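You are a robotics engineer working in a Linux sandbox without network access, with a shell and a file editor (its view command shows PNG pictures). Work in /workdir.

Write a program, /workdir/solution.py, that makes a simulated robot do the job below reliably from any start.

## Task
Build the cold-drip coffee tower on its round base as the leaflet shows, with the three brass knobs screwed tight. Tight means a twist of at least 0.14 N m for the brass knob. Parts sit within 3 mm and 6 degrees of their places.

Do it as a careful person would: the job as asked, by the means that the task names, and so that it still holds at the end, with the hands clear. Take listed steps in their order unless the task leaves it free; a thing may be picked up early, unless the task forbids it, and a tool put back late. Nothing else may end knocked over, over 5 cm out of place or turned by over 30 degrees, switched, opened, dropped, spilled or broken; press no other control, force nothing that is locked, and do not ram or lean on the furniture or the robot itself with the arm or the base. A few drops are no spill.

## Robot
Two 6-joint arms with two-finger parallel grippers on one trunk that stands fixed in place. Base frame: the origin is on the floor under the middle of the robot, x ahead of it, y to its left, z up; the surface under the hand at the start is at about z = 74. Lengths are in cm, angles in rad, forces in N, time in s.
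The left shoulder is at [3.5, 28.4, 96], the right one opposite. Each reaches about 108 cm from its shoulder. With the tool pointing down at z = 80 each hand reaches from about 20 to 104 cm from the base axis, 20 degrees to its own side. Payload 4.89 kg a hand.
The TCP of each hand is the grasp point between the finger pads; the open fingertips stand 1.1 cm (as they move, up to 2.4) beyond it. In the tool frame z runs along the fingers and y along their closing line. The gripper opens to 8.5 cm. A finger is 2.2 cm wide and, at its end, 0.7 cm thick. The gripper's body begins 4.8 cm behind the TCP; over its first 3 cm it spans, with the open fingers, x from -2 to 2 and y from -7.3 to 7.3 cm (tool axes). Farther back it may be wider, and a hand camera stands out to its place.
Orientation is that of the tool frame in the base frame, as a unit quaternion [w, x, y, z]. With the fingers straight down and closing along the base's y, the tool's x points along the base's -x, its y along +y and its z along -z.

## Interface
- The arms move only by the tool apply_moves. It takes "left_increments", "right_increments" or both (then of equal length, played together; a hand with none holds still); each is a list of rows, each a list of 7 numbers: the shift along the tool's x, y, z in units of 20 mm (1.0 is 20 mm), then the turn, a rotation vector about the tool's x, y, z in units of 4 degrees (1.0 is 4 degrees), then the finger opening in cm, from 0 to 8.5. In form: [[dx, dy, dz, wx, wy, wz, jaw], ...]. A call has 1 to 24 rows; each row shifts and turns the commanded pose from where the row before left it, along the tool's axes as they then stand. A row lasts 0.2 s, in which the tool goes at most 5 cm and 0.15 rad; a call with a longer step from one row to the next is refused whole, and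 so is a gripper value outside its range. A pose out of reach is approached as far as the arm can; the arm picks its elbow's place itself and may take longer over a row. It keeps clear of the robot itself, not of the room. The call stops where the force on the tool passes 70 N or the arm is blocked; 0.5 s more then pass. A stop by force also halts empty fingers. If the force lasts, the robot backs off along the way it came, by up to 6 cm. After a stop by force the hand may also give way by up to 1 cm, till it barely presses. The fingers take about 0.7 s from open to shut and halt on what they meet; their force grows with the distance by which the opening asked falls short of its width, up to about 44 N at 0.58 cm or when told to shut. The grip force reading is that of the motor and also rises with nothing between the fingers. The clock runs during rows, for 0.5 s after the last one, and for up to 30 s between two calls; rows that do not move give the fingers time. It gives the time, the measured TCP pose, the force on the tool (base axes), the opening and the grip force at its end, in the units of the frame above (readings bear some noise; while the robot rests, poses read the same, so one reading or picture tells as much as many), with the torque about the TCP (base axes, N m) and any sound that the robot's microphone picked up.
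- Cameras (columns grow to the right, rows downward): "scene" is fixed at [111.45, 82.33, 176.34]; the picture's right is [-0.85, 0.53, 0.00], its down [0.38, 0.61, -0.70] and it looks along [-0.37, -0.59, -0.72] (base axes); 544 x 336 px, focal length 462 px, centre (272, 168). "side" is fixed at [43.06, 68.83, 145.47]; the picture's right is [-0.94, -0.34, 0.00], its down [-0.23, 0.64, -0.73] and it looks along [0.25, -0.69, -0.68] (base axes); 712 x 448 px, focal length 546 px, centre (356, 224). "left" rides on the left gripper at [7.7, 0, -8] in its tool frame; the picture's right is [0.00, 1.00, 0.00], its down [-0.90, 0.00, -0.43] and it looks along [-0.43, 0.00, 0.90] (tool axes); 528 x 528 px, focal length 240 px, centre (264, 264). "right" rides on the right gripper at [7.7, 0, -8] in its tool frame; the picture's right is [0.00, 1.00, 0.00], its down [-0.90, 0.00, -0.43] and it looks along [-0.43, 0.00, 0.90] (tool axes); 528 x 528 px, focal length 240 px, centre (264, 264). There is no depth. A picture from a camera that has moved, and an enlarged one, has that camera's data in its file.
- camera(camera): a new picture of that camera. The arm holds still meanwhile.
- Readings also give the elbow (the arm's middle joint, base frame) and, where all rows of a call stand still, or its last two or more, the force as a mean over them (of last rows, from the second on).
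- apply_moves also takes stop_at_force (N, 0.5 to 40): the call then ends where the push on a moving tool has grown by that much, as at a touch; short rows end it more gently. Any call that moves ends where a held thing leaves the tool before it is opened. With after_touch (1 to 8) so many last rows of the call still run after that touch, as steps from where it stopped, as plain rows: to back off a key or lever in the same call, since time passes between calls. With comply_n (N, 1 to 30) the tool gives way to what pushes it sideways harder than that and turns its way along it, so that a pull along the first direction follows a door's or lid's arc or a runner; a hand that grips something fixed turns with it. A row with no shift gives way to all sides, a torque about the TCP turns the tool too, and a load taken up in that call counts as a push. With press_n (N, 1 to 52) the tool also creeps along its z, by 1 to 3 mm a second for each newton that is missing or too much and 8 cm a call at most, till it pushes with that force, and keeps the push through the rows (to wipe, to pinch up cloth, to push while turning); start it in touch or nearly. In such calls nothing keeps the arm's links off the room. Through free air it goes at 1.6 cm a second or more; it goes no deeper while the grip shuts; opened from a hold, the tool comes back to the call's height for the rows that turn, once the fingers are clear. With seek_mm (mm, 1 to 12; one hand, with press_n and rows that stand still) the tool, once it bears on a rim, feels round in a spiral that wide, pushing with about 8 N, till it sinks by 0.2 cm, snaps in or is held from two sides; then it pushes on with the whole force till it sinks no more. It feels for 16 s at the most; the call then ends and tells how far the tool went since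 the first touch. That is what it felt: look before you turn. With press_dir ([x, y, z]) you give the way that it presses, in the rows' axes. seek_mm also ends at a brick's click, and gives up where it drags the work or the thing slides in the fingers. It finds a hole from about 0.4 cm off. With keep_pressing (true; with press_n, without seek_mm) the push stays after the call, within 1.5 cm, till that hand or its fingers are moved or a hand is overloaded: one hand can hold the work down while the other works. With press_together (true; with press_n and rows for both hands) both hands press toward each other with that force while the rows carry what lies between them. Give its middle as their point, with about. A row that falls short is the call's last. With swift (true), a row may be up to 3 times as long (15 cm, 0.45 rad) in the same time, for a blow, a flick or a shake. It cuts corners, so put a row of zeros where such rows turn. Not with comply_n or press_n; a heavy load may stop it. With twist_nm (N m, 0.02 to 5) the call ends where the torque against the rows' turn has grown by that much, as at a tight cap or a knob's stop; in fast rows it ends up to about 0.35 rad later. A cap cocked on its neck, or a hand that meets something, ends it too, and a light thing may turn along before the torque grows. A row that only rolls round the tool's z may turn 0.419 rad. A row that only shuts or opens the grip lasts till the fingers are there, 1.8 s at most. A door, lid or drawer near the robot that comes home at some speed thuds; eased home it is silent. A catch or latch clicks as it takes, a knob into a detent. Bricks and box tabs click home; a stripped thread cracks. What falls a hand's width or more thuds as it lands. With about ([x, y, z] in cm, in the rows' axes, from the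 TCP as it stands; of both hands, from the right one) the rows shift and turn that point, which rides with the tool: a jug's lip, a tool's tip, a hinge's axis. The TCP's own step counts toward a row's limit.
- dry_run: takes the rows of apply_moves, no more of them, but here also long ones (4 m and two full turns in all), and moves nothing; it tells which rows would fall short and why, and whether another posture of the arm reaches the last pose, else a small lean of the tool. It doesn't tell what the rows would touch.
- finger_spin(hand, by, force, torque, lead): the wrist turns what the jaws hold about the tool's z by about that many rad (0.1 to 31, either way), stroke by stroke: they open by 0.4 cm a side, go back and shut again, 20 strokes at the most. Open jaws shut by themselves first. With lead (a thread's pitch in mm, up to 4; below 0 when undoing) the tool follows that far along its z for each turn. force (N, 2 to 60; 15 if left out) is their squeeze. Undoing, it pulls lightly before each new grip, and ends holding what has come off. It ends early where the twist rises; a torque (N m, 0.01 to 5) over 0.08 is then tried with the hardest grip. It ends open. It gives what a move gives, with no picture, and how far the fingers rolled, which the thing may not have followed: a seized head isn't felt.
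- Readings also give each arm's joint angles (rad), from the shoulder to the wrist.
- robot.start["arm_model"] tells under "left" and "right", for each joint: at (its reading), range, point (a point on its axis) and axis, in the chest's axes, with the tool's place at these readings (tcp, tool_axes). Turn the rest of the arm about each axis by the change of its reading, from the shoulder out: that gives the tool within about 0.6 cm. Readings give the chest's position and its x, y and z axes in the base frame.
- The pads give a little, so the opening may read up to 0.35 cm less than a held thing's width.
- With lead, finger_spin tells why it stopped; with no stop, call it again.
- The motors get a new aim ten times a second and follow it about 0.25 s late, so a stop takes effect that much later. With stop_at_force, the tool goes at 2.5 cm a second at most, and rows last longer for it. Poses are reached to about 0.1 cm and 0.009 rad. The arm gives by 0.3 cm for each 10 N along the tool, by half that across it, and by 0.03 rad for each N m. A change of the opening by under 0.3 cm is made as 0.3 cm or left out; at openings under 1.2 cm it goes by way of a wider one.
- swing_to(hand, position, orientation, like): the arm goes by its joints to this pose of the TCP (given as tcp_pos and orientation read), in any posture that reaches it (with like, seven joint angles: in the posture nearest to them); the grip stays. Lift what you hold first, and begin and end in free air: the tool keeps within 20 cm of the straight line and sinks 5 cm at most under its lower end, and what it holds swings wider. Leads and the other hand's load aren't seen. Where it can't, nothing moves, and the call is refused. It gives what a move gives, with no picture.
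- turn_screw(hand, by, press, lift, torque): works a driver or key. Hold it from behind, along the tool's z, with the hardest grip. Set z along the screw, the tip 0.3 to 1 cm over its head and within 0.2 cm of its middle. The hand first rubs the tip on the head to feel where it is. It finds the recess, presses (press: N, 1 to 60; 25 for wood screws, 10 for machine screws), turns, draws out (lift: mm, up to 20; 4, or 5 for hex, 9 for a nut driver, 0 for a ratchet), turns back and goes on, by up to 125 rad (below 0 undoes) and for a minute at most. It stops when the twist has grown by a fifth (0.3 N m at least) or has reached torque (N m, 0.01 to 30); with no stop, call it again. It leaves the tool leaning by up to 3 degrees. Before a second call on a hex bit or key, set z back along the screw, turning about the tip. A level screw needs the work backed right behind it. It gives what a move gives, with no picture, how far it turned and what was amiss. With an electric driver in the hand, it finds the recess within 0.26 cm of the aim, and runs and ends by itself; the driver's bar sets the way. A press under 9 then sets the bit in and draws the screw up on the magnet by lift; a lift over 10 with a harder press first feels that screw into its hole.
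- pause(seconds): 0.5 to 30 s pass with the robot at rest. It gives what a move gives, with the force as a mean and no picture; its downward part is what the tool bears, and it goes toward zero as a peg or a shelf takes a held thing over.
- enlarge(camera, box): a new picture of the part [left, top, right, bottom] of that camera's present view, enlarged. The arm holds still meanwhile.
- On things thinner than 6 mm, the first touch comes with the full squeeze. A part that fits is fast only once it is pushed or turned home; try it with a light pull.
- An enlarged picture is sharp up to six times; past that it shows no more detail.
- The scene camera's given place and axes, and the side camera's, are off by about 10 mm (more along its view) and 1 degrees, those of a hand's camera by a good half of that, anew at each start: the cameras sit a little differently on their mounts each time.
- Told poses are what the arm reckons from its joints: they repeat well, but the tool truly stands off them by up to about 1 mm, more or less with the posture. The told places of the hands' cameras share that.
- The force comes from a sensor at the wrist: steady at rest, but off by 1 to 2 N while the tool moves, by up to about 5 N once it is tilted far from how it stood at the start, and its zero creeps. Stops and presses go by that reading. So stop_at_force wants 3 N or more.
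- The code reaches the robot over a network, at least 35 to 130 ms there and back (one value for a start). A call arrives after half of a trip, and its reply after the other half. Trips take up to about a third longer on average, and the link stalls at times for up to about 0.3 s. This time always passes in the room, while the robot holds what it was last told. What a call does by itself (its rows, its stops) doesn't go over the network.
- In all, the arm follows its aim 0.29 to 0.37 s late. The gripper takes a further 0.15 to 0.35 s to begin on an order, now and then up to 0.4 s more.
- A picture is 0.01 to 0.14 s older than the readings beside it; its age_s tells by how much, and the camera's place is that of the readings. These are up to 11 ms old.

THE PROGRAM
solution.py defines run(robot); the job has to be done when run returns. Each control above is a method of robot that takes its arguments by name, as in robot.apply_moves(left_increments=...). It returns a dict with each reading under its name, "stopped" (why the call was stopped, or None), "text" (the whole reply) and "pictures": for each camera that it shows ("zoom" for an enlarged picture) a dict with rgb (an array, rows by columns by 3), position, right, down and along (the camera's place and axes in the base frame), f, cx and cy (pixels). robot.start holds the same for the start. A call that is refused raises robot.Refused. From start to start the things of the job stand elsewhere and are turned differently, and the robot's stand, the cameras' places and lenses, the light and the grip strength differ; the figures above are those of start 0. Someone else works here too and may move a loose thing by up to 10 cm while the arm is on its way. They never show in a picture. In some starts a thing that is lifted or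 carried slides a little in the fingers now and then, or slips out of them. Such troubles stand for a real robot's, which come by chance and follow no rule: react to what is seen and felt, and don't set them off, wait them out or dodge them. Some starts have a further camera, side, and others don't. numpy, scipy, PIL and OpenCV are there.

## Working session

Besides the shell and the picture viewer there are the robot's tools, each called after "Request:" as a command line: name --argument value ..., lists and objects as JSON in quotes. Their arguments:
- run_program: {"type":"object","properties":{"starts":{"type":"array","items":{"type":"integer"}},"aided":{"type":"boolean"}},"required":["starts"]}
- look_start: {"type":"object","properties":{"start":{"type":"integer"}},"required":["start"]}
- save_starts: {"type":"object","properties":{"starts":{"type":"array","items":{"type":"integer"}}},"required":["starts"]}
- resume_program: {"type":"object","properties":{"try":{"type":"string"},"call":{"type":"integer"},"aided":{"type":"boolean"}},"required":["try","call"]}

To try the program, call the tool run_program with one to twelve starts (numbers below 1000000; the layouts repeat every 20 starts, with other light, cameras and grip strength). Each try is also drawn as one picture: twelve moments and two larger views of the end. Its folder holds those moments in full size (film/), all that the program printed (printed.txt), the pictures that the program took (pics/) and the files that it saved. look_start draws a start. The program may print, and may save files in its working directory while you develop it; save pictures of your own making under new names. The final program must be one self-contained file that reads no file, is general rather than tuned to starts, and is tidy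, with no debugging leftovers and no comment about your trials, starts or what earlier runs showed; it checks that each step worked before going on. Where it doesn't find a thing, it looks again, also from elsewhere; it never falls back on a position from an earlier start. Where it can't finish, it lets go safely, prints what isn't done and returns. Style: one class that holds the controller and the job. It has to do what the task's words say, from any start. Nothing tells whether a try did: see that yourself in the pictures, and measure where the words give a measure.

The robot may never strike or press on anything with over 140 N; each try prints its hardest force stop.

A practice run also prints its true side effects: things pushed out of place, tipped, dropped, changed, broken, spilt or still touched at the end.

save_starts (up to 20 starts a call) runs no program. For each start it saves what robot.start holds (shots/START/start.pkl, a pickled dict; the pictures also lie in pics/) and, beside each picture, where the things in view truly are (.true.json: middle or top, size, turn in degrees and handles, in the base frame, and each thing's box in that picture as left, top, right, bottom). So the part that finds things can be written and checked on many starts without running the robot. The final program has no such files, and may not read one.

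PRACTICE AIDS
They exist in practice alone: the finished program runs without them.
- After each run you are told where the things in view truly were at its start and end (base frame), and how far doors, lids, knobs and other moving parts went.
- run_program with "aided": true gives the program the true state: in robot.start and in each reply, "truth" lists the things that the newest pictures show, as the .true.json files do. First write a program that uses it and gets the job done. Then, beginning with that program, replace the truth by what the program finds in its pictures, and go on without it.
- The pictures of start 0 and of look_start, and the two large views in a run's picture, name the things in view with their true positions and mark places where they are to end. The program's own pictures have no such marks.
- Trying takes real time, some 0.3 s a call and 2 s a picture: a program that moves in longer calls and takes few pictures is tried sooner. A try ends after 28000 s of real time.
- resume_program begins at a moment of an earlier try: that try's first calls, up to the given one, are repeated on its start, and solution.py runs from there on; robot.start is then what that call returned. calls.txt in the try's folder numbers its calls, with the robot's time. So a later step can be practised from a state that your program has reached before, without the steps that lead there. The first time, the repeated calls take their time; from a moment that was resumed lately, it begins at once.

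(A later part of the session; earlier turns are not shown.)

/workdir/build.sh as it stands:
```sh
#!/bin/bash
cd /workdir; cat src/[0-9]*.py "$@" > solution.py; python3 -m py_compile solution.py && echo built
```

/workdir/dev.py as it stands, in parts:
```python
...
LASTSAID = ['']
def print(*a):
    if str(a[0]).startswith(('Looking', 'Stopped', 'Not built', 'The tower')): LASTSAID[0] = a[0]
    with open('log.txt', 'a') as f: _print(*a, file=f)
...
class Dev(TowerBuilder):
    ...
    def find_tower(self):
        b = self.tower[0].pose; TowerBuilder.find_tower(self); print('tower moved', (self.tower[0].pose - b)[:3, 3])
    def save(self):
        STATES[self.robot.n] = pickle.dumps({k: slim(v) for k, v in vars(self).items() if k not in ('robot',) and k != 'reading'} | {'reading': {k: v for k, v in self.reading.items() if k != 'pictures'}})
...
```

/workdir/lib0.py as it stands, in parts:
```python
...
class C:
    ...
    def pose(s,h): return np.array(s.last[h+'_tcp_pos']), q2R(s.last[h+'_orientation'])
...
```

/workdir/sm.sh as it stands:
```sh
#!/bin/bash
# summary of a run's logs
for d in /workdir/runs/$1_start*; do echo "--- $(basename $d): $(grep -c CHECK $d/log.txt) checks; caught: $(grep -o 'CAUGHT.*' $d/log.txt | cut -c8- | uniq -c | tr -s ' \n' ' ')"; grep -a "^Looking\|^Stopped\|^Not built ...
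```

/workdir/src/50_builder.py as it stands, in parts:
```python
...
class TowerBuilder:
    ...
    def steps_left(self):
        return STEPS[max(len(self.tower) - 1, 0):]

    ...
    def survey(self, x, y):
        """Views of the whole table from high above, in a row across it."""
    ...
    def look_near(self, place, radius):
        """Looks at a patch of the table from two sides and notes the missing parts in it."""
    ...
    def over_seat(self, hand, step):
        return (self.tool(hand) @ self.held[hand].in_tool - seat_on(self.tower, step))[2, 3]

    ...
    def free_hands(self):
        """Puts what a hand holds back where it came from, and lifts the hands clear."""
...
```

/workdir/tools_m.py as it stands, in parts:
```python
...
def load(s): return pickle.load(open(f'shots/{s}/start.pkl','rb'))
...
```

```bash
cd /workdir && awk '/== knob/{f=1} f' runs/017_start299/log.txt | head -50 | cut -c1-190; ls runs/017_start298 runs/017_start298/* | head -20
```

```text
== knob #708 t1150 left grade 16.3 pick [51.8 -6.  76.7] lean [ 0. -0.] yaw -40 goal [ 60.9   1.2 101.3] yaw -30
      fit knob [710] q0.94 d[ 0.55 -0.27  0.  ] r[ 0. -0.  0.]
      fit knob [713] q0.95 d[-0.07 -0.    0.  ] r[-0. -0.  0.]
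      gap 2.08 F[0.6, -0.4, 1.2]
      joint top shelf [718, 719] q0.94 d[-0.22 -0.35 -0.26] r[ 0. -0.  0.] 
      joint knob [718, 719] q0.95 d[ 0.09  0.04 -0.07] r[-0. -0. -0.] 0.94
         hand knob q0.95 mm[ 0.2  0.4 -0.8] r[ 0.  -0.1  0. ]
      joint top shelf [721, 722] q0.94 d[-0.18  0.08 -0.13] r[ 0. -0.  0.] 
      joint knob [721, 722] q0.94 d[-0.04  0.04 -0.46] r[0.1 0.1 0. ] 0.94
         hand knob q0.94 mm[0.  0.  0.5] r[0.  0.1 0. ]
      over seat 0.62 
   #739 apply_ {'twist_nm': 0.1} z103.98 F[-0.3, -0.9, 1.0] gap2.08 stopped in row 14  stopped in row 14 (left hand): the torque grew by the amount asked; the commanded pose is now the measu
   #742 finger {'hand': 'left', 'by': 12.0, 'force': 15.0, 'torque': 0.2, 'lead': 1.0} z104.04 F[0.3, -0.5, 0.9] gap3.20 the twist at the w fingers rolled: 0.716 | strokes: 2 | stopped: the 
      joint top shelf [745, 746] q0.93 d[-0.35  0.04  0.08] r[ 0.  -0.  -0.7] 
      joint knob [745, 746] q0.92 d[0.13 1.04 0.01] r[0.1 0.3 0. ] 0.93
   CHECK knob q0.92 mm[-0.22 -0.12 -0.02] lean 0.3
== knob #747 t1278 right grade 15.9 pick [ 57.8 -32.7  76.7] lean [-0. -0.] yaw -40 goal [ 69.   -5.8 101.2] yaw 29
      fit knob [750] q0.91 d[ 0.85 -0.    0.  ] r[ 0. -0.  0.]
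      fit knob [753] q0.93 d[ 0.03 -0.22  0.  ] r[-0. -0.  0.]
      gap 2.03 F[1.2, 0.9, 0.8]
      joint top shelf [758, 759] q0.95 d[0.18 0.12 0.71] r[ 0.   0.  -0.1] 
      joint knob [758, 759] q0.93 d[-0.14 -0.01  0.21] r[ 0. -0. -0.] 0.95
         hand knob q0.93 mm[ 1.   0.2 -1.3] r[-0. -0.  0.]
      joint top shelf [761, 762] q0.95 d[-0.05 -0.01  0.02] r[ 0.  0. -0.] 
      joint knob [761, 762] q0.96 d[-0.06  0.15  0.34] r[-0.  0. -0.] 0.95
         hand knob q0.96 mm[-0.   0.2 -0.3] r[-0.  0.  0.]
   #764 apply_ {'stop_at_force': 5.0} z104.50 F[1.2, 0.7, 1.6] gap2.03 stopped in row 16  
      over seat 0.64 
   #779 apply_ {'twist_nm': 0.1} z104.12 F[1.2, 0.9, 0.1] gap2.08 stopped in row 15  stopped in row 15 (right hand): the torque grew by the amount asked; the commanded pose is now the measur
   #782 finger {'hand': 'right', 'by': 12.0, 'force': 15.0, 'torque': 0.2, 'lead': 1.0} z104.21 F[1.7, 0.4, -0.3] gap3.20 the twist at the w fingers rolled: 0.541 | strokes: 2 | stopped: the
      joint top shelf [785, 786] q0.95 d[ 0.13  0.24 -0.02] r[ 0.  -0.   0.1] 
      joint knob [785, 786] q0.89 d[0.67 0.32 0.42] r[-0.5 -0.2  0. ] 0.95
   CHECK knob q0.89 mm[0.05 0.38 0.37] lean 0.5
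== knob #787 t1409 left grade 15.6 pick [74.7 12.8 76.7] lean [-0.  0.] yaw 0 goal [ 71.1   4.8 101.3] yaw -11
      fit knob [790] q0.92 d[0.99 0.91 0.  ] r[ 0. -0.  0.]
      fit knob [793] q0.95 d[ 0.09 -0.09  0.  ] r[-0. -0. -0.]
      gap 2.08 F[0.3, 0.5, 1.3]
      joint top shelf [798, 799] q0.95 d[-0.3   0.33 -0.82] r[ 0.  -0.   0.1] 
      joint knob [798, 799] q0.92 d[ 0.07  0.02 -0.11] r[-0.  -0.1 -0. ] 0.94
         hand knob q0.92 mm[0.5 0.1 0.3] r[ 0.  -0.1  0. ]
      joint top shelf [801, 802] q0.94 d[0.04 0.16 0.01] r[ 0.  -0.   0.1] 
      joint knob [801, 802] q0.92 d[-0.35  0.27  0.14] r[ 0.  0. -0.] 0.95
         hand knob q0.92 mm[ 0.4  0.2 -0.1] r[-0.  0.  0.]
      over seat 0.55 
   #822 apply_ {'twist_nm': 0.1} z103.82 F[0.6, -0.6, 1.0] gap2.03 stopped in row 15  stopped in row 15 (left hand): the torque grew by the amount asked; the commanded pose is now the measur
   #825 finger {'hand': 'left', 'by': 12.0, 'force': 15.0, 'torque': 0.2, 'lead': 1.0} z104.11 F[0.1, -0.3, 0.2] gap3.20 the twist at the w fingers rolled: 3.752 | strokes: 6 | stopped: the 
      joint top shelf [828, 829] q0.95 d[ 0.23 -0.56  0.09] r[ 0. -0. -0.] 
      joint knob [828, 829] q0.85 d[ 0.68 -0.29 -0.35] r[-0.1  0.1  0. ] 0.95
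   CHECK knob q0.85 mm[ 0.5  -0.11 -0.41] lean 0.2
== flask #831 t1587 right grade 17.4 pick [ 48.6 -33.8  83.3] lean [0. 0.] yaw -0 goal [67.   0.1 99.1] yaw 29
runs/017_start298/calls.txt
runs/017_start298/film.png
runs/017_start298/log.pkl
runs/017_start298/log.txt
runs/017_start298/printed.txt
runs/017_start298/solution.py

runs/017_start298:
calls.txt
film.png
log.pkl
log.txt
printed.txt
solution.py
```

```bash
cd /workdir && grep -a -c "slipped" runs/01*/log.txt | grep -v ":0"; grep -a -c "SLID" runs/01*/log.txt | grep -v ":0"; tail -12 runs/017_start297/log.txt | cut -c1-400; tail -12 runs/017_start296/log.txt | cut -c1-400; python3 - <<'E'
import pickle
for r,a in (('017_start297',108),('017_start296',460)):
    L,S=pickle.load(open(f'runs/{r}/log.pkl','rb'))
    for e in L:
        if e[0]=='call' and e[1]>=a and e[2]=='apply_moves':
            h='left' if 'left_increments' in e[3] else 'right'
            print(e[1],h,len(e[3][h+'_increments']),e[4]['t'],e[4][h+'_tcp_pos'],e[4][h+'_finger_gap'],e[4]['stopped'])
E
```

```text
runs/017_start296/log.txt:3
runs/017_start297/log.txt:3
runs/017_start295/log.txt:3
runs/017_start296/log.txt:3
runs/017_start298/log.txt:4
runs/017_start300/log.txt:4
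      joint carafe [104, 105] q0.83 d[ 0.61  0.41 -0.04] r[-0.  0.  0.] 
      joint funnel [104, 105] q0.84 d[ 0.28 -0.02  0.29] r[-0.4 -0.2 -0. ] 0.82
   CHECK funnel q0.84 mm[-0.05 -0.29 -0.04] lean 0.4
== long post #106 t180 left grade 16.2 pick [56.7 16.  89. ] lean [0. 0.] yaw -99 goal [74.3 -3.2 75.4] yaw -2
      fit long post [108] q0.95 d[0.17 0.05 0.  ] r[ 0.  -0.  -0.2]
      fit long post [111] q0.97 d[ 0.   -0.94  0.  ] r[-0.  -0.  -0.2]
      gap 1.99 F[-0.2, 0.3, 0.6]
   #115 apply_ {} z97.61 F[-0.5, 0.6, 0.2] gap0.00 stopped in row 12  heard: thud | stopped in row 12 (left hand): the held thing left the tool; the commanded pose is now the measured one
Looking again: the long post slipped out of the fingers.
STOCK at 115 Looking again: the long post slipped out of the fingers.
ended: halt Looking again: the long post slipped out of the fingers.
calls 118 real 189 s cpu 26
      joint top shelf [457, 458] q0.93 d[0.48 0.58 0.13] r[-0. -0.  0.] 
      joint knob [457, 458] q0.92 d[0.6  0.39 0.49] r[ 0.2  0.2 -0. ] 0.93
   CHECK knob q0.92 mm[-0.12  0.13  0.27] lean 0.3
== knob #458 t857 left grade 14.1 pick [76.4 24.7 76.9] lean [-0. -8.] yaw -60 goal [ 76.7   7.2 101.3] yaw -12
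      fit knob [460] q0.91 d[1.62 0.14 0.  ] r[-0. -0.  0.]
      fit knob [463] q0.95 d[ 0.38 -0.11  0.  ] r[-0. -0.  0.]
      gap 2.09 F[0.5, 0.2, 0.2]
   #467 apply_ {} z96.99 F[1.1, -0.1, -0.6] gap0.00 stopped in row 6 ( stopped in row 6 (left hand): the held thing left the tool; the commanded pose is now the measured one
Looking again: the knob slipped out of the fingers.
STOCK at 467 Looking again: the knob slipped out of the fingers.
ended: halt Looking again: the knob slipped out of the fingers.
calls 470 real 1094 s cpu 71
109 left 2 184.7 [56.79, 16.04, 94.93] 4.2 None
110 left 13 187.9 [56.83, 16.05, 89.11] 4.2 None
112 left 2 189.2 [56.84, 15.94, 89.11] 4.2 None
113 left 1 191.1 [56.84, 15.94, 89.11] 1.99 None
114 left 3 192.3 [56.82, 15.94, 93.12] 1.99 None
115 left 24 195.9 [59.28, 9.22, 97.61] 0.0 stopped in row 12 (left hand): the held thing left the tool; the commanded pose is now the measured one
461 left 2 864.0 [76.56, 24.82, 80.97] 4.25 None
462 left 10 866.7 [76.62, 24.82, 76.98] 4.25 None
464 left 2 868.0 [76.62, 24.64, 76.84] 4.25 None
465 left 1 869.5 [76.62, 24.64, 76.84] 2.09 None
466 left 3 870.8 [76.62, 24.64, 80.88] 2.09 None
467 left 24 873.2 [76.07, 29.64, 96.99] 0.0 stopped in row 6 (left hand): the held thing left the tool; the commanded pose is now the measured one
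```

View /workdir/runs/017_start297/film.png

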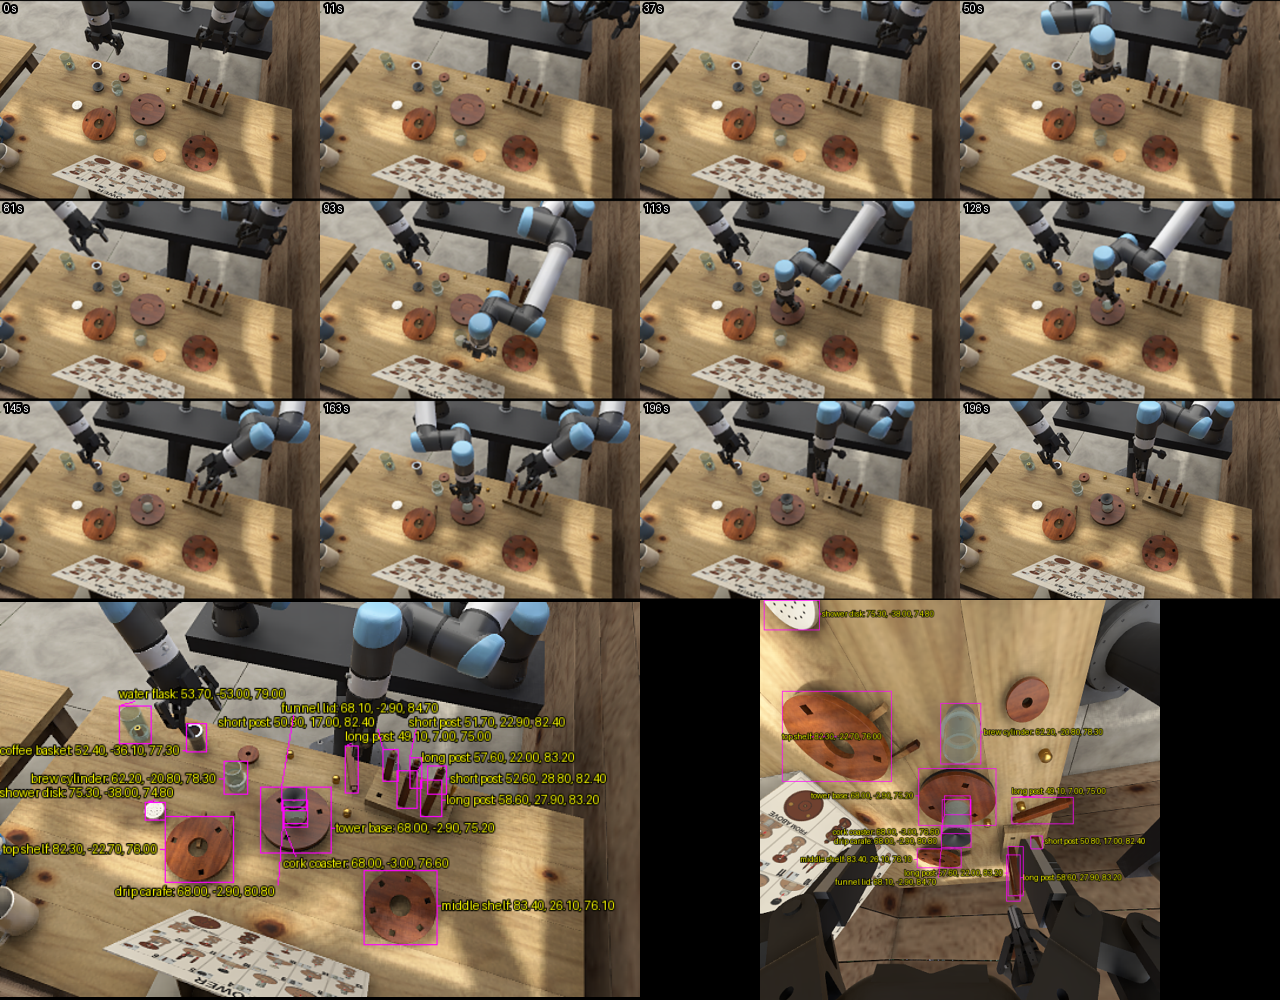

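```bash
cd /workdir && cat > /tmp/o.py <<'E'
_ts = Dev.take_stock
def take_stock(self):
    if 'slipped' in LASTSAID[0]:
        self.save(); print('STOCK at', self.robot.n, LASTSAID[0])
        self.free_hands(); self.find_tower(); self.look_near(self.lost[-1].pose[:3, 3], 16); self.survey(57, 0)
        self.robot.camera(camera='scene'); self.save()
        raise SystemError('halt')
    _ts(self)
Dev.take_stock = take_stock
_fd = Dev.feel_down; CATCH = {}
def feel_down(self, hand, *a):
    ok = _fd(self, hand, *a)
    if self.held[hand] and not ok and self.held[hand].name == self.steps_left()[0].name and self.over_seat(hand, self.steps_left()[0]) > self.steps_left()[0].home:
        CATCH[len(self.tower)] = CATCH.get(len(self.tower), 0) + 1
        if CATCH[len(self.tower)] >= 9: raise SystemError('catches')
    return ok
Dev.feel_down = feel_down
_sc = Dev.screw
def screw(self, hand, step, grip):
    if self.held[hand].trust < 0.83: raise SystemError('knob trust')
    _sc(self, hand, step, grip)
Dev.screw = screw
E
./build.sh dev.py /tmp/o.py
```

```text
built
```

Request:
run_program --starts '[295,296,297,298,299,300]'

```text
start 295: the program ran to its end; ended at 600 s after 344 calls; force stops 0; side effects: none; picture: runs/018_start295/film.png
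truly, at the start (base frame, cm): tower base middle [73.2, -0.4, 75.2], turned -96.0 degrees; long post middle [71.3, 31.3, 83.2], turned -115.0 degrees; long post middle [68.8, 25.8, 83.2], turned -115.0 degrees; long post middle [66.3, 20.4, 83.2], turned -115.0 degrees; short post middle [65.9, 33.8, 82.4], turned -115.0 degrees; short post middle [63.4, 28.3, 82.4], turned -115.0 degrees; short post middle [60.8, 22.9, 82.4], turned -115.0 degrees; middle shelf middle [92.3, 24.3, 75.9], turned -81.0 degrees; top shelf middle [91.6, -32.1, 75.6], turned 131.0 degrees; cork coaster middle [96.1, 4.0, 74.6], turned -108.0 degrees; drip carafe middle [69.6, -16.7, 77.6], turned -175.0 degrees; funnel lid middle [56.9, -2.7, 74.9], turned -116.0 degrees; brew cylinder middle [57.2, -38.1, 78.3], turned 54.0 degrees; coffee basket middle [49.1, -24.8, 77.3], turned -38.0 degrees; shower disk middle [53.2, -50.7, 74.8], turned 11.0 degrees; water flask middle [72.0, -41.2, 79.0], turned 137.0 degrees
truly, at the end (base frame, cm): tower base middle [73.2, -0.4, 75.2], turned -96.0 degrees; long post middle [70.7, 5.2, 82.6], turned 114.0 degrees; long post middle [69.6, -5.5, 82.6], turned 144.0 degrees; long post middle [79.4, -1.0, 82.6], turned -95.0 degrees; short post middle [67.0, 0.2, 95.7], turned 174.0 degrees; short post middle [64.8, -6.8, 75.0], turned 41.0 degrees; short post middle [60.8, 22.9, 82.4], turned -115.0 degrees; middle shelf middle [73.2, -0.4, 89.6], turned -156.0 degrees; top shelf middle [91.6, -32.1, 75.6], turned 131.0 degrees; cork coaster middle [73.2, -0.4, 76.6], turned -114.0 degrees; drip carafe middle [73.3, -0.3, 80.8], turned 180.0 degrees; funnel lid middle [73.3, -0.3, 84.7], turned -121.0 degrees; brew cylinder middle [73.3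, -0.5, 91.0], turned 68.0 degrees; coffee basket middle [73.3, -0.5, 93.1], turned -25.0 degrees; shower disk middle [73.3, -0.6, 96.6], turned 25.0 degrees; water flask middle [72.0, -41.2, 79.0], turned 137.0 degrees
ended: halt

start 296: the program ran to its end; ended at 478 s after 294 calls; force stops 0; side effects: none; picture: runs/018_start296/film.png
truly, at the start (base frame, cm): tower base middle [72.9, 12.0, 75.2], turned -81.0 degrees; long post middle [59.6, 41.5, 83.2], turned -81.0 degrees; long post middle [60.5, 35.6, 83.2], turned -81.0 degrees; long post middle [61.4, 29.6, 83.2], turned -81.0 degrees; short post middle [53.7, 40.6, 82.4], turned -81.0 degrees; short post middle [54.6, 34.7, 82.4], turned -81.0 degrees; short post middle [55.5, 28.7, 82.4], turned -81.0 degrees; middle shelf middle [76.4, 40.6, 76.0], turned 134.0 degrees; top shelf middle [90.3, -7.5, 75.9], turned 8.0 degrees; cork coaster middle [86.6, 23.8, 74.6], turned 67.0 degrees; drip carafe middle [73.8, -6.4, 77.6], turned -85.0 degrees; funnel lid middle [63.9, -3.2, 74.9], turned -173.0 degrees; brew cylinder middle [57.3, 14.0, 78.3], turned -165.0 degrees; coffee basket middle [63.2, -15.4, 77.3], turned 107.0 degrees; shower disk middle [70.0, -28.4, 74.8], turned -72.0 degrees; water flask middle [83.9, -31.0, 79.0], turned 140.0 degrees
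truly, at the end (base frame, cm): tower base middle [72.9, 12.0, 75.2], turned -81.0 degrees; long post middle [70.7, 6.2, 82.6], turned -111.0 degrees; long post middle [69.0, 16.8, 82.6], turned -51.0 degrees; long post middle [79.0, 12.9, 82.6], turned 9.0 degrees; short post middle [53.7, 40.6, 82.4], turned -81.0 degrees; short post middle [54.6, 34.7, 82.4], turned -81.0 degrees; short post middle [55.5, 28.7, 82.4], turned -81.0 degrees; middle shelf middle [72.9, 12.0, 89.6], turned 99.0 degrees; top shelf middle [90.3, -7.5, 75.9], turned 8.0 degrees; cork coaster middle [72.9, 12.0, 76.6], turned 56.0 degrees; drip carafe middle [72.9, 12.0, 80.8], turned -76.0 degrees; funnel lid middle [72.9, 12.0, 84.7], turned -164.0 degrees; brew cylinder middle [72.9, 11.9, 91.0], turned -156.0 degrees; coffee basket middle [72.9, 12.0, 93.1], turned 116.0 degrees; shower disk middle [61.8, -38.0, 74.8], turned 3.0 degrees; water flask middle [83.9, -31.0, 79.0], turned 140.0 degrees
ended: halt

start 297: the program ran to its end; ended at 429 s after 269 calls; force stops 0; side effects: none; picture: runs/018_start297/film.png
truly, at the start (base frame, cm): tower base middle [68.0, -2.9, 75.2], turned -92.0 degrees; long post middle [58.6, 27.9, 83.2], turned -99.0 degrees; long post middle [57.6, 22.0, 83.2], turned -99.0 degrees; long post middle [56.7, 16.0, 83.2], turned -99.0 degrees; short post middle [52.6, 28.8, 82.4], turned -99.0 degrees; short post middle [51.7, 22.9, 82.4], turned -99.0 degrees; short post middle [50.8, 17.0, 82.4], turned -99.0 degrees; middle shelf middle [83.4, 26.1, 76.1], turned -95.0 degrees; top shelf middle [82.3, -22.7, 76.0], turned 178.0 degrees; cork coaster middle [88.9, 9.0, 74.6], turned -172.0 degrees; drip carafe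 middle [84.3, -1.3, 77.6], turned -58.0 degrees; funnel lid middle [62.1, -32.3, 74.9], turned 22.0 degrees; brew cylinder middle [62.2, -20.8, 78.3], turned 53.0 degrees; coffee basket middle [52.4, -36.1, 77.3], turned -7.0 degrees; shower disk middle [75.3, -38.0, 74.8], turned -164.0 degrees; water flask middle [53.7, -53.0, 79.0], turned 101.0 degrees
truly, at the end (base frame, cm): tower base middle [68.0, -2.9, 75.2], turned -92.0 degrees; long post middle [65.1, 2.5, 82.7], turned -152.0 degrees; long post middle [64.7, -8.2, 82.6], turned -122.0 degrees; long post middle [74.2, -3.2, 82.6], turned -2.0 degrees; short post middle [52.6, 28.8, 82.4], turned -99.0 degrees; short post middle [51.7, 22.9, 82.4], turned -99.0 degrees; short post middle [50.8, 17.0, 82.4], turned -99.0 degrees; middle shelf middle [68.0, -3.0, 89.6], turned -92.0 degrees; top shelf middle [82.3, -22.7, 76.0], turned 178.0 degrees; cork coaster middle [67.9, -2.9, 76.6], turned -179.0 degrees; drip carafe middle [68.0, -3.0, 80.8], turned -60.0 degrees; funnel lid middle [68.0, -3.0, 84.7], turned 19.0 degrees; brew cylinder middle [68.0, -2.9, 91.0], turned 51.0 degrees; coffee basket middle [59.8, -34.8, 76.2], turned -49.0 degrees; shower disk middle [75.3, -38.0, 74.8], turned -164.0 degrees; water flask middle [53.7, -53.0, 79.0], turned 101.0 degrees
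ended: halt

start 298: the program ran to its end; ended at 1230 s after 632 calls; force stops 0; side effects: dt lid is still touched; picture: runs/018_start298/film.png
truly, at the start (base frame, cm): tower base middle [73.3, -3.1, 75.2], turned -81.0 degrees; long post middle [59.1, 27.1, 83.2], turned -80.0 degrees; long post middle [60.1, 21.2, 83.2], turned -80.0 degrees; long post middle [61.2, 15.3, 83.2], turned -80.0 degrees; short post middle [53.1, 26.0, 82.4], turned -80.0 degrees; short post middle [54.2, 20.1, 82.4], turned -80.0 degrees; short post middle [55.3, 14.2, 82.4], turned -80.0 degrees; middle shelf middle [79.3, 23.3, 76.3], turned 8.0 degrees; top shelf middle [83.1, -23.5, 76.2], turned -175.0 degrees; cork coaster middle [87.5, 7.9, 74.6], turned -98.0 degrees; drip carafe middle [74.2, -39.9, 77.6], turned 0.0 degrees; funnel lid middle [58.0, -23.8, 74.9], turned 37.0 degrees; brew cylinder middle [66.7, -20.2, 78.3], turned -175.0 degrees; coffee basket middle [56.4, -10.1, 77.3], turned 170.0 degrees; shower disk middle [68.2, -32.1, 74.8], turned 5.0 degrees; water flask middle [63.3, -57.6, 79.0], turned 20.0 degrees
truly, at the end (base frame, cm): tower base middle [73.3, -3.1, 75.2], turned -81.0 degrees; long post middle [71.1, -8.9, 82.6], turned -112.0 degrees; long post middle [69.4, 1.7, 82.6], turned -51.0 degrees; long post middle [79.4, -2.1, 82.6], turned 9.0 degrees; short post middle [77.2, -7.9, 95.7], turned -145.0 degrees; short post middle [67.2, -4.0, 95.7], turned 5.0 degrees; short post middle [75.5, 2.7, 95.7], turned -25.0 degrees; middle shelf middle [73.3, -3.1, 89.6], turned -21.0 degrees; top shelf middle [73.3, -3.1, 100.5], turned -141.0 degrees; cork coaster middle [73.3, -3.1, 76.6], turned -109.0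 degrees; drip carafe middle [73.4, -3.0, 80.8], turned 29.0 degrees; brew cylinder middle [73.2, -3.0, 91.0], turned -166.0 degrees; coffee basket middle [73.3, -3.0, 93.1], turned 179.0 degrees; shower disk middle [73.3, -2.9, 96.6], turned 14.0 degrees; water flask middle [73.3, -3.1, 104.0], turned 69.0 degrees; valve stem middle [73.2, -3.0, 105.9], turned -111.0 degrees
ended: catches

start 299: the program ran to its end; ended at 1307 s after 602 calls; force stops 0; side effects: none; picture: runs/018_start299/film.png
truly, at the start (base frame, cm): tower base middle [67.1, 0.1, 75.2], turned -101.0 degrees; long post middle [64.3, 34.4, 83.2], turned -81.0 degrees; long post middle [65.2, 28.5, 83.2], turned -81.0 degrees; long post middle [66.1, 22.5, 83.2], turned -81.0 degrees; short post middle [58.3, 33.4, 82.4], turned -81.0 degrees; short post middle [59.3, 27.5, 82.4], turned -81.0 degrees; short post middle [60.2, 21.6, 82.4], turned -81.0 degrees; middle shelf middle [86.1, 25.7, 76.0], turned -174.0 degrees; top shelf middle [75.6, -25.2, 76.3], turned 37.0 degrees; cork coaster middle [85.2, -5.5, 74.6], turned 68.0 degrees; drip carafe middle [83.9, 5.6, 77.6], turned 76.0 degrees; funnel lid middle [59.2, -17.0, 74.9], turned -18.0 degrees; brew cylinder middle [49.4, -24.5, 78.3], turned 60.0 degrees; coffee basket middle [51.9, -12.9, 77.3], turned -8.0 degrees; shower disk middle [52.8, -47.1, 74.8], turned 145.0 degrees; water flask middle [48.6, -33.9, 79.0], turned 44.0 degrees
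truly, at the end (base frame, cm): tower base middle [67.1, 0.1, 75.2], turned -101.0 degrees; long post middle [73.1, -1.1, 82.6], turned -102.0 degrees; long post middle [63.0, -4.6, 82.6], turned -41.0 degrees; long post middle [65.0, 5.9, 82.6], turned -71.0 degrees; short post middle [71.1, 4.8, 95.7], turned -45.0 degrees; short post middle [69.1, -5.8, 95.7], turned -75.0 degrees; short post middle [61.0, 1.3, 95.7], turned -14.0 degrees; middle shelf middle [67.1, 0.1, 89.6], turned -161.0 degrees; top shelf middle [67.1, 0.1, 100.5], turned 79.0 degrees; cork coaster middle [67.0, 0.1, 76.6], turned 57.0 degrees; drip carafe middle [67.1, 0.0, 80.8], turned 65.0 degrees; funnel lid middle [67.1, 0.0, 84.7], turned -12.0 degrees; brew cylinder middle [67.1, 0.0, 91.0], turned 50.0 degrees; coffee basket middle [67.0, 0.0, 93.1], turned 0.0 degrees; water flask middle [67.1, 0.1, 104.0], turned 73.0 degrees; valve stem middle [67.0, 0.2, 105.9], turned -111.0 degrees

start 300: the program ran to its end; ended at 753 s after 486 calls; force stops 5, the hardest at 110 N; side effects: dt knob0 is still touched; dt top is still touched; picture: runs/018_start300/film.png
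truly, at the start (base frame, cm): tower base middle [72.4, -3.4, 75.2], turned -90.0 degrees; long post middle [65.2, 27.7, 83.2], turned -112.0 degrees; long post middle [62.9, 22.1, 83.2], turned -112.0 degrees; long post middle [60.7, 16.5, 83.2], turned -112.0 degrees; short post middle [59.6, 29.9, 82.4], turned -112.0 degrees; short post middle [57.3, 24.4, 82.4], turned -112.0 degrees; short post middle [55.1, 18.8, 82.4], turned -112.0 degrees; middle shelf middle [87.1, 33.2, 75.7], turned 97.0 degrees; top shelf middle [84.6, -24.0, 75.9], turned -5.0 degrees; cork coaster middle [86.2, 7.4, 74.6], turned 102.0 degrees; drip carafe middle [64.7, -21.1, 77.6], turned 172.0 degrees; funnel lid middle [56.3, -18.1, 74.9], turned 104.0 degrees; brew cylinder middle [63.7, -29.2, 78.3], turned 171.0 degrees; coffee basket middle [65.5, -48.7, 77.3], turned 64.0 degrees; shower disk middle [56.4, -45.4, 74.8], turned 114.0 degrees; water flask middle [88.2, -38.7, 79.0], turned 33.0 degrees
truly, at the end (base frame, cm): tower base middle [72.4, -3.4, 75.2], turned -90.0 degrees; long post middle [78.6, -3.4, 82.7], turned -180.0 degrees; long post middle [69.3, 1.9, 82.7], turned 121.0 degrees; long post middle [69.3, -8.8, 82.6], turned -119.0 degrees; short post middle [54.7, -1.2, 80.5], turned -157.0 degrees; short post middle [66.2, -3.5, 95.8], turned -180.0 degrees; short post middle [69.1, -6.8, 91.3], turned 80.0 degrees; middle shelf middle [72.4, -3.4, 89.6], turned 90.0 degrees; top shelf middle [58.3, -7.0, 84.3], turned 27.0 degrees; cork coaster middle [72.5, -3.4, 76.6], turned 103.0 degrees; drip carafe middle [72.5, -3.4, 80.8], turned 152.0 degrees; funnel lid middle [72.4, -3.3, 84.7], turned 104.0 degrees; brew cylinder middle [72.3, -3.4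, 91.0], turned -168.0 degrees; coffee basket middle [72.3, -3.4, 93.2], turned 83.0 degrees; shower disk middle [72.3, -3.4, 96.6], turned 140.0 degrees; water flask middle [88.2, -38.7, 79.0], turned 33.0 degrees
```

```bash
cd /workdir; ./sm.sh 018; tail -45 runs/018_start300/log.txt | cut -c1-220
```

```text
--- 018_start295: 11 checks; caught: 
Looking again: the short post slipped out of the fingers.
ended: halt
calls 344 real 903 s cpu 56
--- 018_start296: 9 checks; caught:  1 long post 
Looking again: the shower disk slipped out of the fingers.
ended: halt
calls 294 real 724 s cpu 50
--- 018_start297: 8 checks; caught: 
Looking again: the coaster was not where it had been seen.
    SLID hand brew cylinder q0.64 mm[ 1.4 -0.7 -2.1] r[ 0.2  0.2 -0. ]
Looking again: the basket slipped out of the fingers.
ended: halt
calls 269 real 619 s cpu 45
--- 018_start298: 19 checks; caught:  1 knob 9 flask lid 
    SLID hand knob q0.84 mm[ 2.7  0.1 -5.8] r[-0.  -7.9  0. ]
    SLID hand knob q0.88 mm[-1.1  0.3  2. ] r[0.  4.3 0. ]
    SLID hand knob q0.95 mm[ 0.8  0.6 -1.5] r[ 0. -5.  0.]
    SLID hand flask lid q0.83 mm[1.2 0.4 0.6] r[ 0.   2.3 -0. ]
ended: catches
calls 632 real 2537 s cpu 100
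--- 018_start299: 20 checks; caught: 
Looking again: the funnel was not where it had been seen.
    SLID hand flask q0.62 mm[ 1.7  0.3 -2.5] r[ 0.5 -0.4  0. ]
The tower is built and its knobs are tight.
calls 602 real 2661 s cpu 99
--- 018_start300: 14 checks; caught:  3 top shelf 8 knob 
Looking again: the coaster was not where it had been seen.
    SLID hand middle shelf q0.95 mm[ 0.5 -0.5 -0.4] r[0.1 0.8 2. ]
    SLID hand knob q0.94 mm[ 3.1  0.3 -4.3] r[ 0.  -5.4  0. ]
    SLID hand knob q0.89 mm[-0.2 -0.   1. ] r[-0.   3.6 -0. ]
    SLID hand knob q0.71 mm[-1.9  0.2  5.7] r[ 0.  -8.2  0. ]
Looking again: the top shelf is not where it stood.
Looking again: the left arm was stopped on its way (stopped in row 19 (left hand): the force on the tool passed its limit at 85 N (the readings are fr
Looking again: the left arm was stopped on its way (stopped in row 3 (left hand): the force on the tool passed its limit at 110 N (the readings are fr
Looking again: the left arm was stopped on its way (stopped in row 4 (left hand): the force on the tool passed its limit at 85 N (the readings are fro
Stopped: the left arm was stopped on its way (stopped in row 4 (left hand): the force on the tool passed its limit at 82 N (the readings are from afte
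Stopped: the left arm was stopped on its way (stopped in row 3 (left hand): the force on the tool passed its limit at 109 N (the readings are from aft
Not built in: knob, knob, knob, flask, valve stem, flask lid.
      joint top shelf [432, 433] q0.62 d[ 0.6  -1.17  0.7 ] r[ 0.  -0.  -0.5] 
      joint knob [432, 433] q0.89 d[-0.02  0.02  0.04] r[-0.  -0.1 -0. ] 0.64
    SLID hand knob q0.89 mm[-0.2 -0.   1. ] r[-0.   3.6 -0. ]
      joint top shelf [435, 436] q0.48 d[ 0.21 -0.87  0.23] r[ 0.   0.  -0.4] 
      joint knob [435, 436] q0.92 d[-0.13  0.14  0.66] r[ 0.   0.1 -0. ] 0.49
         hand knob q0.92 mm[ 0.2  0.1 -0.7] r[0.  0.1 0. ]
   #441 apply_ {'stop_at_force': 5.0} z104.97 F[-0.3, -0.3, 3.3] gap2.04 stopped in row 16  
      over seat 1.20 CAUGHT knob
   #445 apply_ {'stop_at_force': 5.0} z104.97 F[0.4, -0.1, 0.8] gap2.04 stopped in row 10  
      over seat 1.21 CAUGHT knob
   #450 apply_ {'stop_at_force': 5.0} z104.97 F[0.7, 0.0, 0.3] gap2.04 stopped in row 10  
      over seat 1.21 CAUGHT knob
   #453 apply_ {'stop_at_force': 5.0} z104.96 F[0.0, 0.0, 0.6] gap2.04 stopped in row 9 ( 
      over seat 1.19 CAUGHT knob
   #456 apply_ {'stop_at_force': 5.0} z104.96 F[0.3, -0.1, 0.3] gap2.04 stopped in row 9 ( 
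      over seat 1.19 CAUGHT knob
   #459 apply_ {'stop_at_force': 5.0} z104.96 F[0.4, -0.2, 0.5] gap2.04 stopped in row 8 ( 
      over seat 1.20 CAUGHT knob
   #462 apply_ {'stop_at_force': 5.0} z104.98 F[0.5, -0.1, 0.1] gap2.04 stopped in row 9 ( 
      over seat 1.21 CAUGHT knob
      joint top shelf [464, 465] q0.42 d[-0.6   0.37  0.64] r[ 0.  -0.   0.4] 
      joint knob [464, 465] q0.71 d[-0.07  0.11 -0.02] r[-0.  -0.1 -0. ] 0.42
    SLID hand knob q0.71 mm[-1.9  0.2  5.7] r[ 0.  -8.2  0. ]
      joint top shelf [467, 468] q0.26 d[-0.52  0.97  0.19] r[ 0.  -0.   0.2] 
tower moved [ 0.04 -0.06  0.12]
   #473 apply_ {} z106.46 F[0.5, 0.8, -2.3] gap2.04  left hand out of reach, approached as far as the arm can: row 1 (row 1: joint 3 at its end (1 is at the shoulder); short by 1.2 cm and 0.017 rad)
      joint top shelf [474, 475] q0.24 d[ 0.09  1.52 -0.1 ] r[ 0.   0.  -0.1] 
Looking again: the top shelf is not where it stood.
STOCK at 475 Looking again: the top shelf is not where it stood.
   #478 apply_ {} z88.28 F[1.3, 0.6, 4.0] gap2.04 stopped in row 19  stops so far: 1, the hardest at 85 N | stopped in row 19 (left hand): the force on the tool passed its limit at 85 N (the readings are from after the s
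Looking again: the left arm was stopped on its way (stopped in row 19 (left hand): the force on the tool passed its limit at 85 N (the readings are from after the stop); the commanded pose is now the measured one).
STOCK at 478 Looking again: the left arm was stopped on its way (stopped in row 19 (left hand): the force on the tool passed its limit at 85 N (the readings are from after the stop); the commanded pose is now the measure
   #480 apply_ {} z88.20 F[2.0, 0.3, 7.2] gap2.04 stopped in row 3 ( stops so far: 2, the hardest at 110 N | stopped in row 3 (left hand): the force on the tool passed its limit at 110 N (the readings are from after the 
Looking again: the left arm was stopped on its way (stopped in row 3 (left hand): the force on the tool passed its limit at 110 N (the readings are from after the stop); the commanded pose is now the measured one).
STOCK at 480 Looking again: the left arm was stopped on its way (stopped in row 3 (left hand): the force on the tool passed its limit at 110 N (the readings are from after the stop); the commanded pose is now the measure
   #482 apply_ {} z88.30 F[-0.5, 0.5, 6.8] gap2.04 stopped in row 4 ( stops so far: 3, the hardest at 110 N | stopped in row 4 (left hand): the force on the tool passed its limit at 85 N (the readings are from after the 
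Looking again: the left arm was stopped on its way (stopped in row 4 (left hand): the force on the tool passed its limit at 85 N (the readings are from after the stop); the commanded pose is now the measured one).
STOCK at 482 Looking again: the left arm was stopped on its way (stopped in row 4 (left hand): the force on the tool passed its limit at 85 N (the readings are from after the stop); the commanded pose is now the measured
   #484 apply_ {} z88.31 F[0.1, 0.2, 7.0] gap2.04 stopped in row 4 ( stops so far: 4, the hardest at 110 N | stopped in row 4 (left hand): the force on the tool passed its limit at 82 N (the readings are from after the s
Stopped: the left arm was stopped on its way (stopped in row 4 (left hand): the force on the tool passed its limit at 82 N (the readings are from after the stop); the commanded pose is now the measured one).
   #485 apply_ {} z88.21 F[1.8, 0.3, 8.4] gap2.04 stopped in row 3 ( stops so far: 5, the hardest at 110 N | stopped in row 3 (left hand): the force on the tool passed its limit at 109 N (the readings are from after the 
Stopped: the left arm was stopped on its way (stopped in row 3 (left hand): the force on the tool passed its limit at 109 N (the readings are from after the stop); the commanded pose is now the measured one).
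   #486 apply_ {} z115.99 F[-0.4, 1.1, 0.3] gap8.52  stops so far: 5, the hardest at 110 N
Not built in: knob, knob, knob, flask, valve stem, flask lid.
calls 486 real 1424 s cpu 79
```

View /workdir/runs/018_start300/film.png

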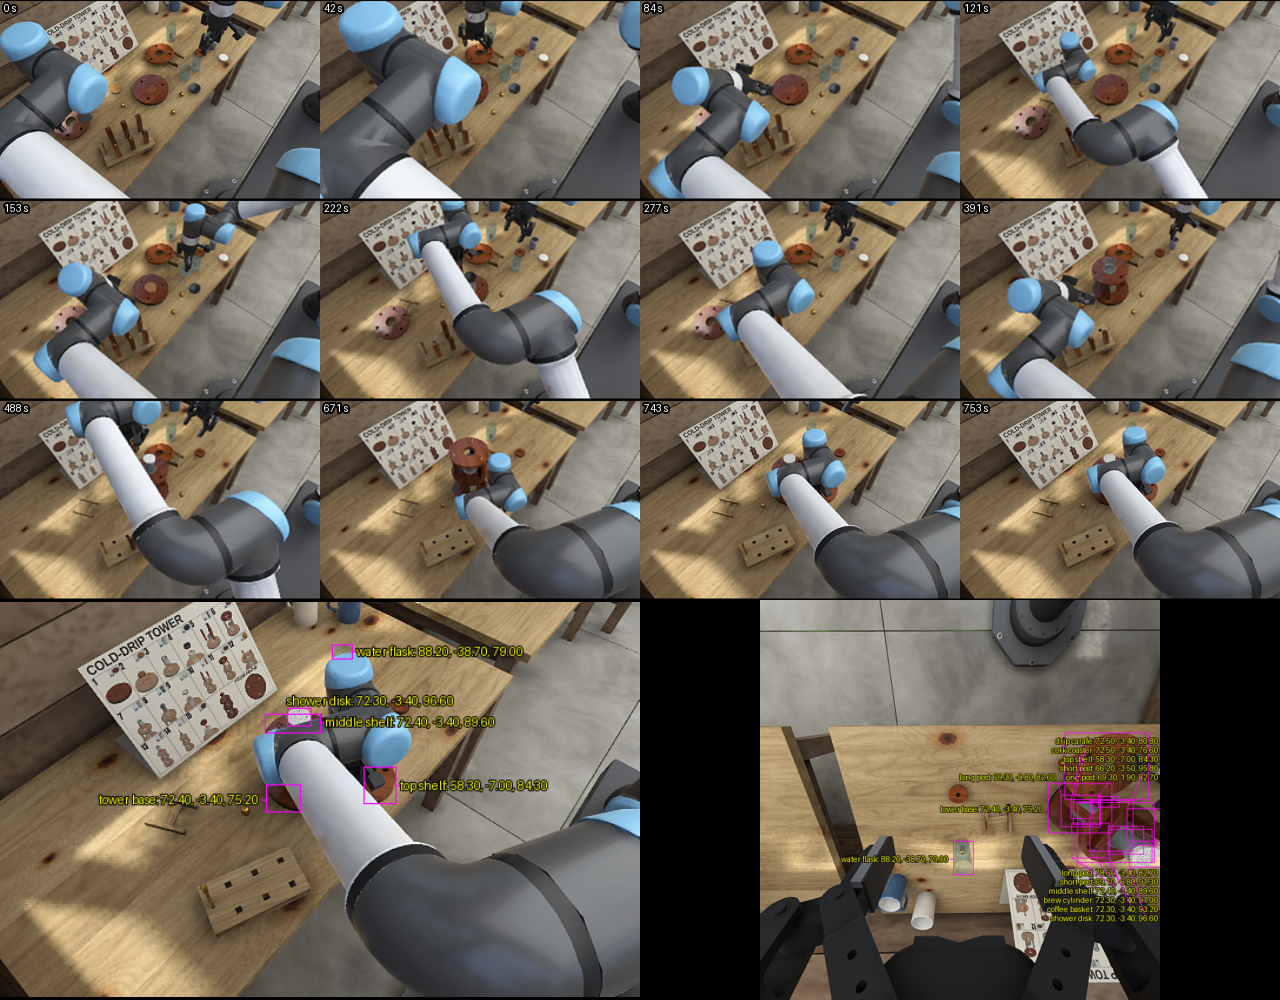

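```bash
cd /workdir && awk '/== top shelf/{f=1} f' runs/018_start300/log.txt | head -62 | cut -c1-170; cat lg.py off.py
```

```text
== top shelf #365 t586 right grade 17.2 pick [ 81.2 -20.5  77.6] lean [5. 7.] yaw 46 goal [72.3 -3.4 99.8] yaw 21
      fit top shelf [367] q0.96 d[0.59 0.18 2.11] r[-0.1 -0.1 -0.4]
      fit top shelf [370] q0.96 d[-0.1   0.35  0.56] r[ 0.2  0.1 -0.1]
      gap 5.84 F[-1.0, 1.4, 1.4]
      joint short post [375, 376] q0.86 d[-0.55 -0.12 -0.28] r[-0.   0.   0.1] 0.89 0.77
      joint top shelf [375, 376] q0.89 d[ 0.01 -0.1   0.51] r[-0.  -0.1  0.1] 0.87 0.90 0.86
         hand top shelf q0.89 mm[-0.5 -0.3  1.3] r[ 0.5  0.5 -0. ]
      joint short post [378, 379] q0.85 d[-0.42  0.14 -0.07] r[-0.   0.   0.1] 0.89 0.81
      joint top shelf [378, 379] q0.92 d[-0.28  0.08 -0.29] r[ 0. -0. -0.] 0.85 0.89 0.75
         hand top shelf q0.92 mm[0.2 0.2 0.3] r[ 0. -0.  0.]
      over seat 1.82 
      joint short post [383, 384] q0.88 d[-0.35 -0.06 -0.21] r[-0.  0. -0.] 0.90 0.61
      joint top shelf [383, 384] q0.93 d[0.39 0.09 0.18] r[ 0.1 -0.  -0. ] 0.90 0.89 0.67
         hand top shelf q0.93 mm[-0.4 -0.1 -0.2] r[-0.1 -0.1  0. ]
   #389 apply_ {'stop_at_force': 5.0} z103.12 F[0.0, 0.7, -1.0] gap5.84 stopped in row 9 ( 
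      over seat 1.14 CAUGHT top shelf
      joint short post [391, 392] q0.89 d[-0.48 -0.07 -0.26] r[-0.  -0.  -0.1] 0.86 0.83
      joint top shelf [391, 392] q0.92 d[0.13 0.04 0.08] r[-0.1 -0.2  0.1] 0.89 0.87 0.75
         hand top shelf q0.92 mm[0.2 0.  0.1] r[-0.2 -0.9  0. ]
   #394 apply_ {'stop_at_force': 5.0} z103.17 F[-0.2, 0.6, 0.4] gap5.84 stopped in row 8 ( 
      over seat 1.20 CAUGHT top shelf
   #400 apply_ {'stop_at_force': 5.0} z103.14 F[-0.1, 1.0, 0.9] gap5.84 stopped in row 9 ( 
      over seat 1.20 CAUGHT top shelf
      over seat 0.35 
   #405 apply_ {'stop_at_force': 5.0} z102.16 F[-0.8, 0.2, 0.6] gap5.84 stopped in row 5 ( 
      over seat 0.17 
   #406 apply_ {'press_n': 12.0} z102.12 F[-1.5, 1.5, 10.6] gap5.84  
      release over seat 0.15
      joint short post [409, 410] q0.86 d[-1.08  0.97  0.01] r[-0.  0.  0.] 0.85 0.71
      joint top shelf [409, 410] q0.94 d[-0.17  1.29  1.49] r[-0.2 -0.1 -0.3] 0.87 0.82 0.77
   CHECK top shelf q0.94 mm[0.21 0.14 1.35] lean 0.2
== knob #411 t658 left grade 16.4 pick [56.  -0.7 76.7] lean [ 0. -0.] yaw -20 goal [ 75.4   2.  101.3] yaw -19
      fit knob [413] q0.91 d[-0.83 -0.05  0.  ] r[ 0. -0.  0.]
      fit knob [416] q0.94 d[0.12 0.21 0.  ] r[ 0. -0.  0.]
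      gap 2.08 F[0.7, -0.1, 0.3]
      joint top shelf [421, 422] q0.94 d[-1.39  0.46 -0.34] r[-0. -0.  0.] 
      joint knob [421, 422] q0.94 d[ 0.84 -0.07 -1.14] r[-0.  -0.1 -0. ] 0.94
    SLID hand knob q0.94 mm[ 3.1  0.3 -4.3] r[ 0.  -5.4  0. ]
      joint top shelf [424, 425] q0.93 d[-0.08 -0.46  0.03] r[-0.  -0.  -0.1] 
      joint knob [424, 425] q0.92 d[ 0.35 -0.26 -0.84] r[0.  0.1 0. ] 0.93
         hand knob q0.92 mm[-0.5 -0.1  0.8] r[-0.   0.1 -0. ]
   #430 apply_ {'stop_at_force': 5.0} z104.43 F[0.6, 0.5, 0.0] gap2.04 stopped in row 13  
      over seat 0.85 CAUGHT knob
      joint top shelf [432, 433] q0.62 d[ 0.6  -1.17  0.7 ] r[ 0.  -0.  -0.5] 
      joint knob [432, 433] q0.89 d[-0.02  0.02  0.04] r[-0.  -0.1 -0. ] 0.64
    SLID hand knob q0.89 mm[-0.2 -0.   1. ] r[-0.   3.6 -0. ]
      joint top shelf [435, 436] q0.48 d[ 0.21 -0.87  0.23] r[ 0.   0.  -0.4] 
      joint knob [435, 436] q0.92 d[-0.13  0.14  0.66] r[ 0.   0.1 -0. ] 0.49
         hand knob q0.92 mm[ 0.2  0.1 -0.7] r[0.  0.1 0. ]
   #441 apply_ {'stop_at_force': 5.0} z104.97 F[-0.3, -0.3, 3.3] gap2.04 stopped in row 16  
      over seat 1.20 CAUGHT knob
   #445 apply_ {'stop_at_force': 5.0} z104.97 F[0.4, -0.1, 0.8] gap2.04 stopped in row 10  
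      over seat 1.21 CAUGHT knob
   #450 apply_ {'stop_at_force': 5.0} z104.97 F[0.7, 0.0, 0.3] gap2.04 stopped in row 10  
      over seat 1.21 CAUGHT knob
   #453 apply_ {'stop_at_force': 5.0} z104.96 F[0.0, 0.0, 0.6] gap2.04 stopped in row 9 ( 
      over seat 1.19 CAUGHT knob
   #456 apply_ {'stop_at_force': 5.0} z104.96 F[0.3, -0.1, 0.3] gap2.04 stopped in row 9 ( 
      over seat 1.19 CAUGHT knob
   #459 apply_ {'stop_at_force': 5.0} z104.96 F[0.4, -0.2, 0.5] gap2.04 stopped in row 8 ( 
      over seat 1.20 CAUGHT knob
   #462 apply_ {'stop_at_force': 5.0} z104.98 F[0.5, -0.1, 0.1] gap2.04 stopped in row 9 ( 
from dv import *
def load(run):
    L,S=pickle.load(open(f'/workdir/runs/{run}/log.pkl','rb')); return L,S
import functools,os
@functools.cache
def paths(run):
    ns=[e[1] for e in load(run)[0] if e[0]=='call' and e[2]=='enlarge']
    fs=sorted(glob.glob(f'/workdir/runs/{run}/pics/*_zoom.png'),key=lambda f:int(os.path.basename(f).split('_')[0]))
    if len(fs)!=len(ns): print('count',len(fs),len(ns))
    return dict(zip(ns[::-1],fs[::-1]))
def path_of(run,n): return paths(run)[n]
def view_of(run,d):
    v=Record(**d); v.rgb=np.array(Image.open(path_of(run,v.n)).convert('RGB')); v.image=colour_planes(v.rgb); return v
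def views(run,L): return {e[1]['n']:e[1] for e in L if e[0]=='view'}
def show(run,ns,w=None,cols=4,scale=1):
    L,S=load(run); ims=[]
    for n in ns:
        fs=[e for e in L if e[0]=='fit' and any(v['n']==n for v in e[1])]
        if not fs: ims.append(view_of(run,views(run,L)[n]).rgb); continue
        a=None
        for e in fs:
            v=view_of(run,[v for v in e[1] if v['n']==n][0])
            if a is not None: v.rgb=a
            a=draw(v,[(SHAPES[e[2]],e[4][0])],1,[part_at(*t) for t in e[8]])
        ims.append(a)
    grid([i[::-1,::-1] for i in ims],min(cols,len(ims)),w=w)
if __name__=='__main__':
    import sys; show(sys.argv[1],[int(x) for x in sys.argv[2:]],cols=3 if len(sys.argv)<9 else 4,w=None if len(sys.argv)<9 else 440)
from lg import *
import lg, dv
exec(open('/workdir/src/50_builder.py').read(), vars(dv))
from dv import *
def state(run,n=None):
    L,S=load(run); n=max(S) if n is None else n
    b=TowerBuilder.__new__(TowerBuilder); vars(b).update(pickle.loads(S[n]))
    b.lost=getattr(b,'lost',[])
    for p in b.things()+b.lost+[p for p in b.held.values() if p]: p.form=SHAPES[p.name]
    if getattr(b,'clutter',None) is not None: b.clutter=b.clutter.astype(np.float32)
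    return b,L
def getviews(run,L,ns,b):
    V=views(run,L); out=[]
    for n in ns:
        v=view_of(run,V[n]); v.pose=v.told@b.mount[v.hand]; v.table=b.table_tint[v.hand]; out.append(v)
    return out
```

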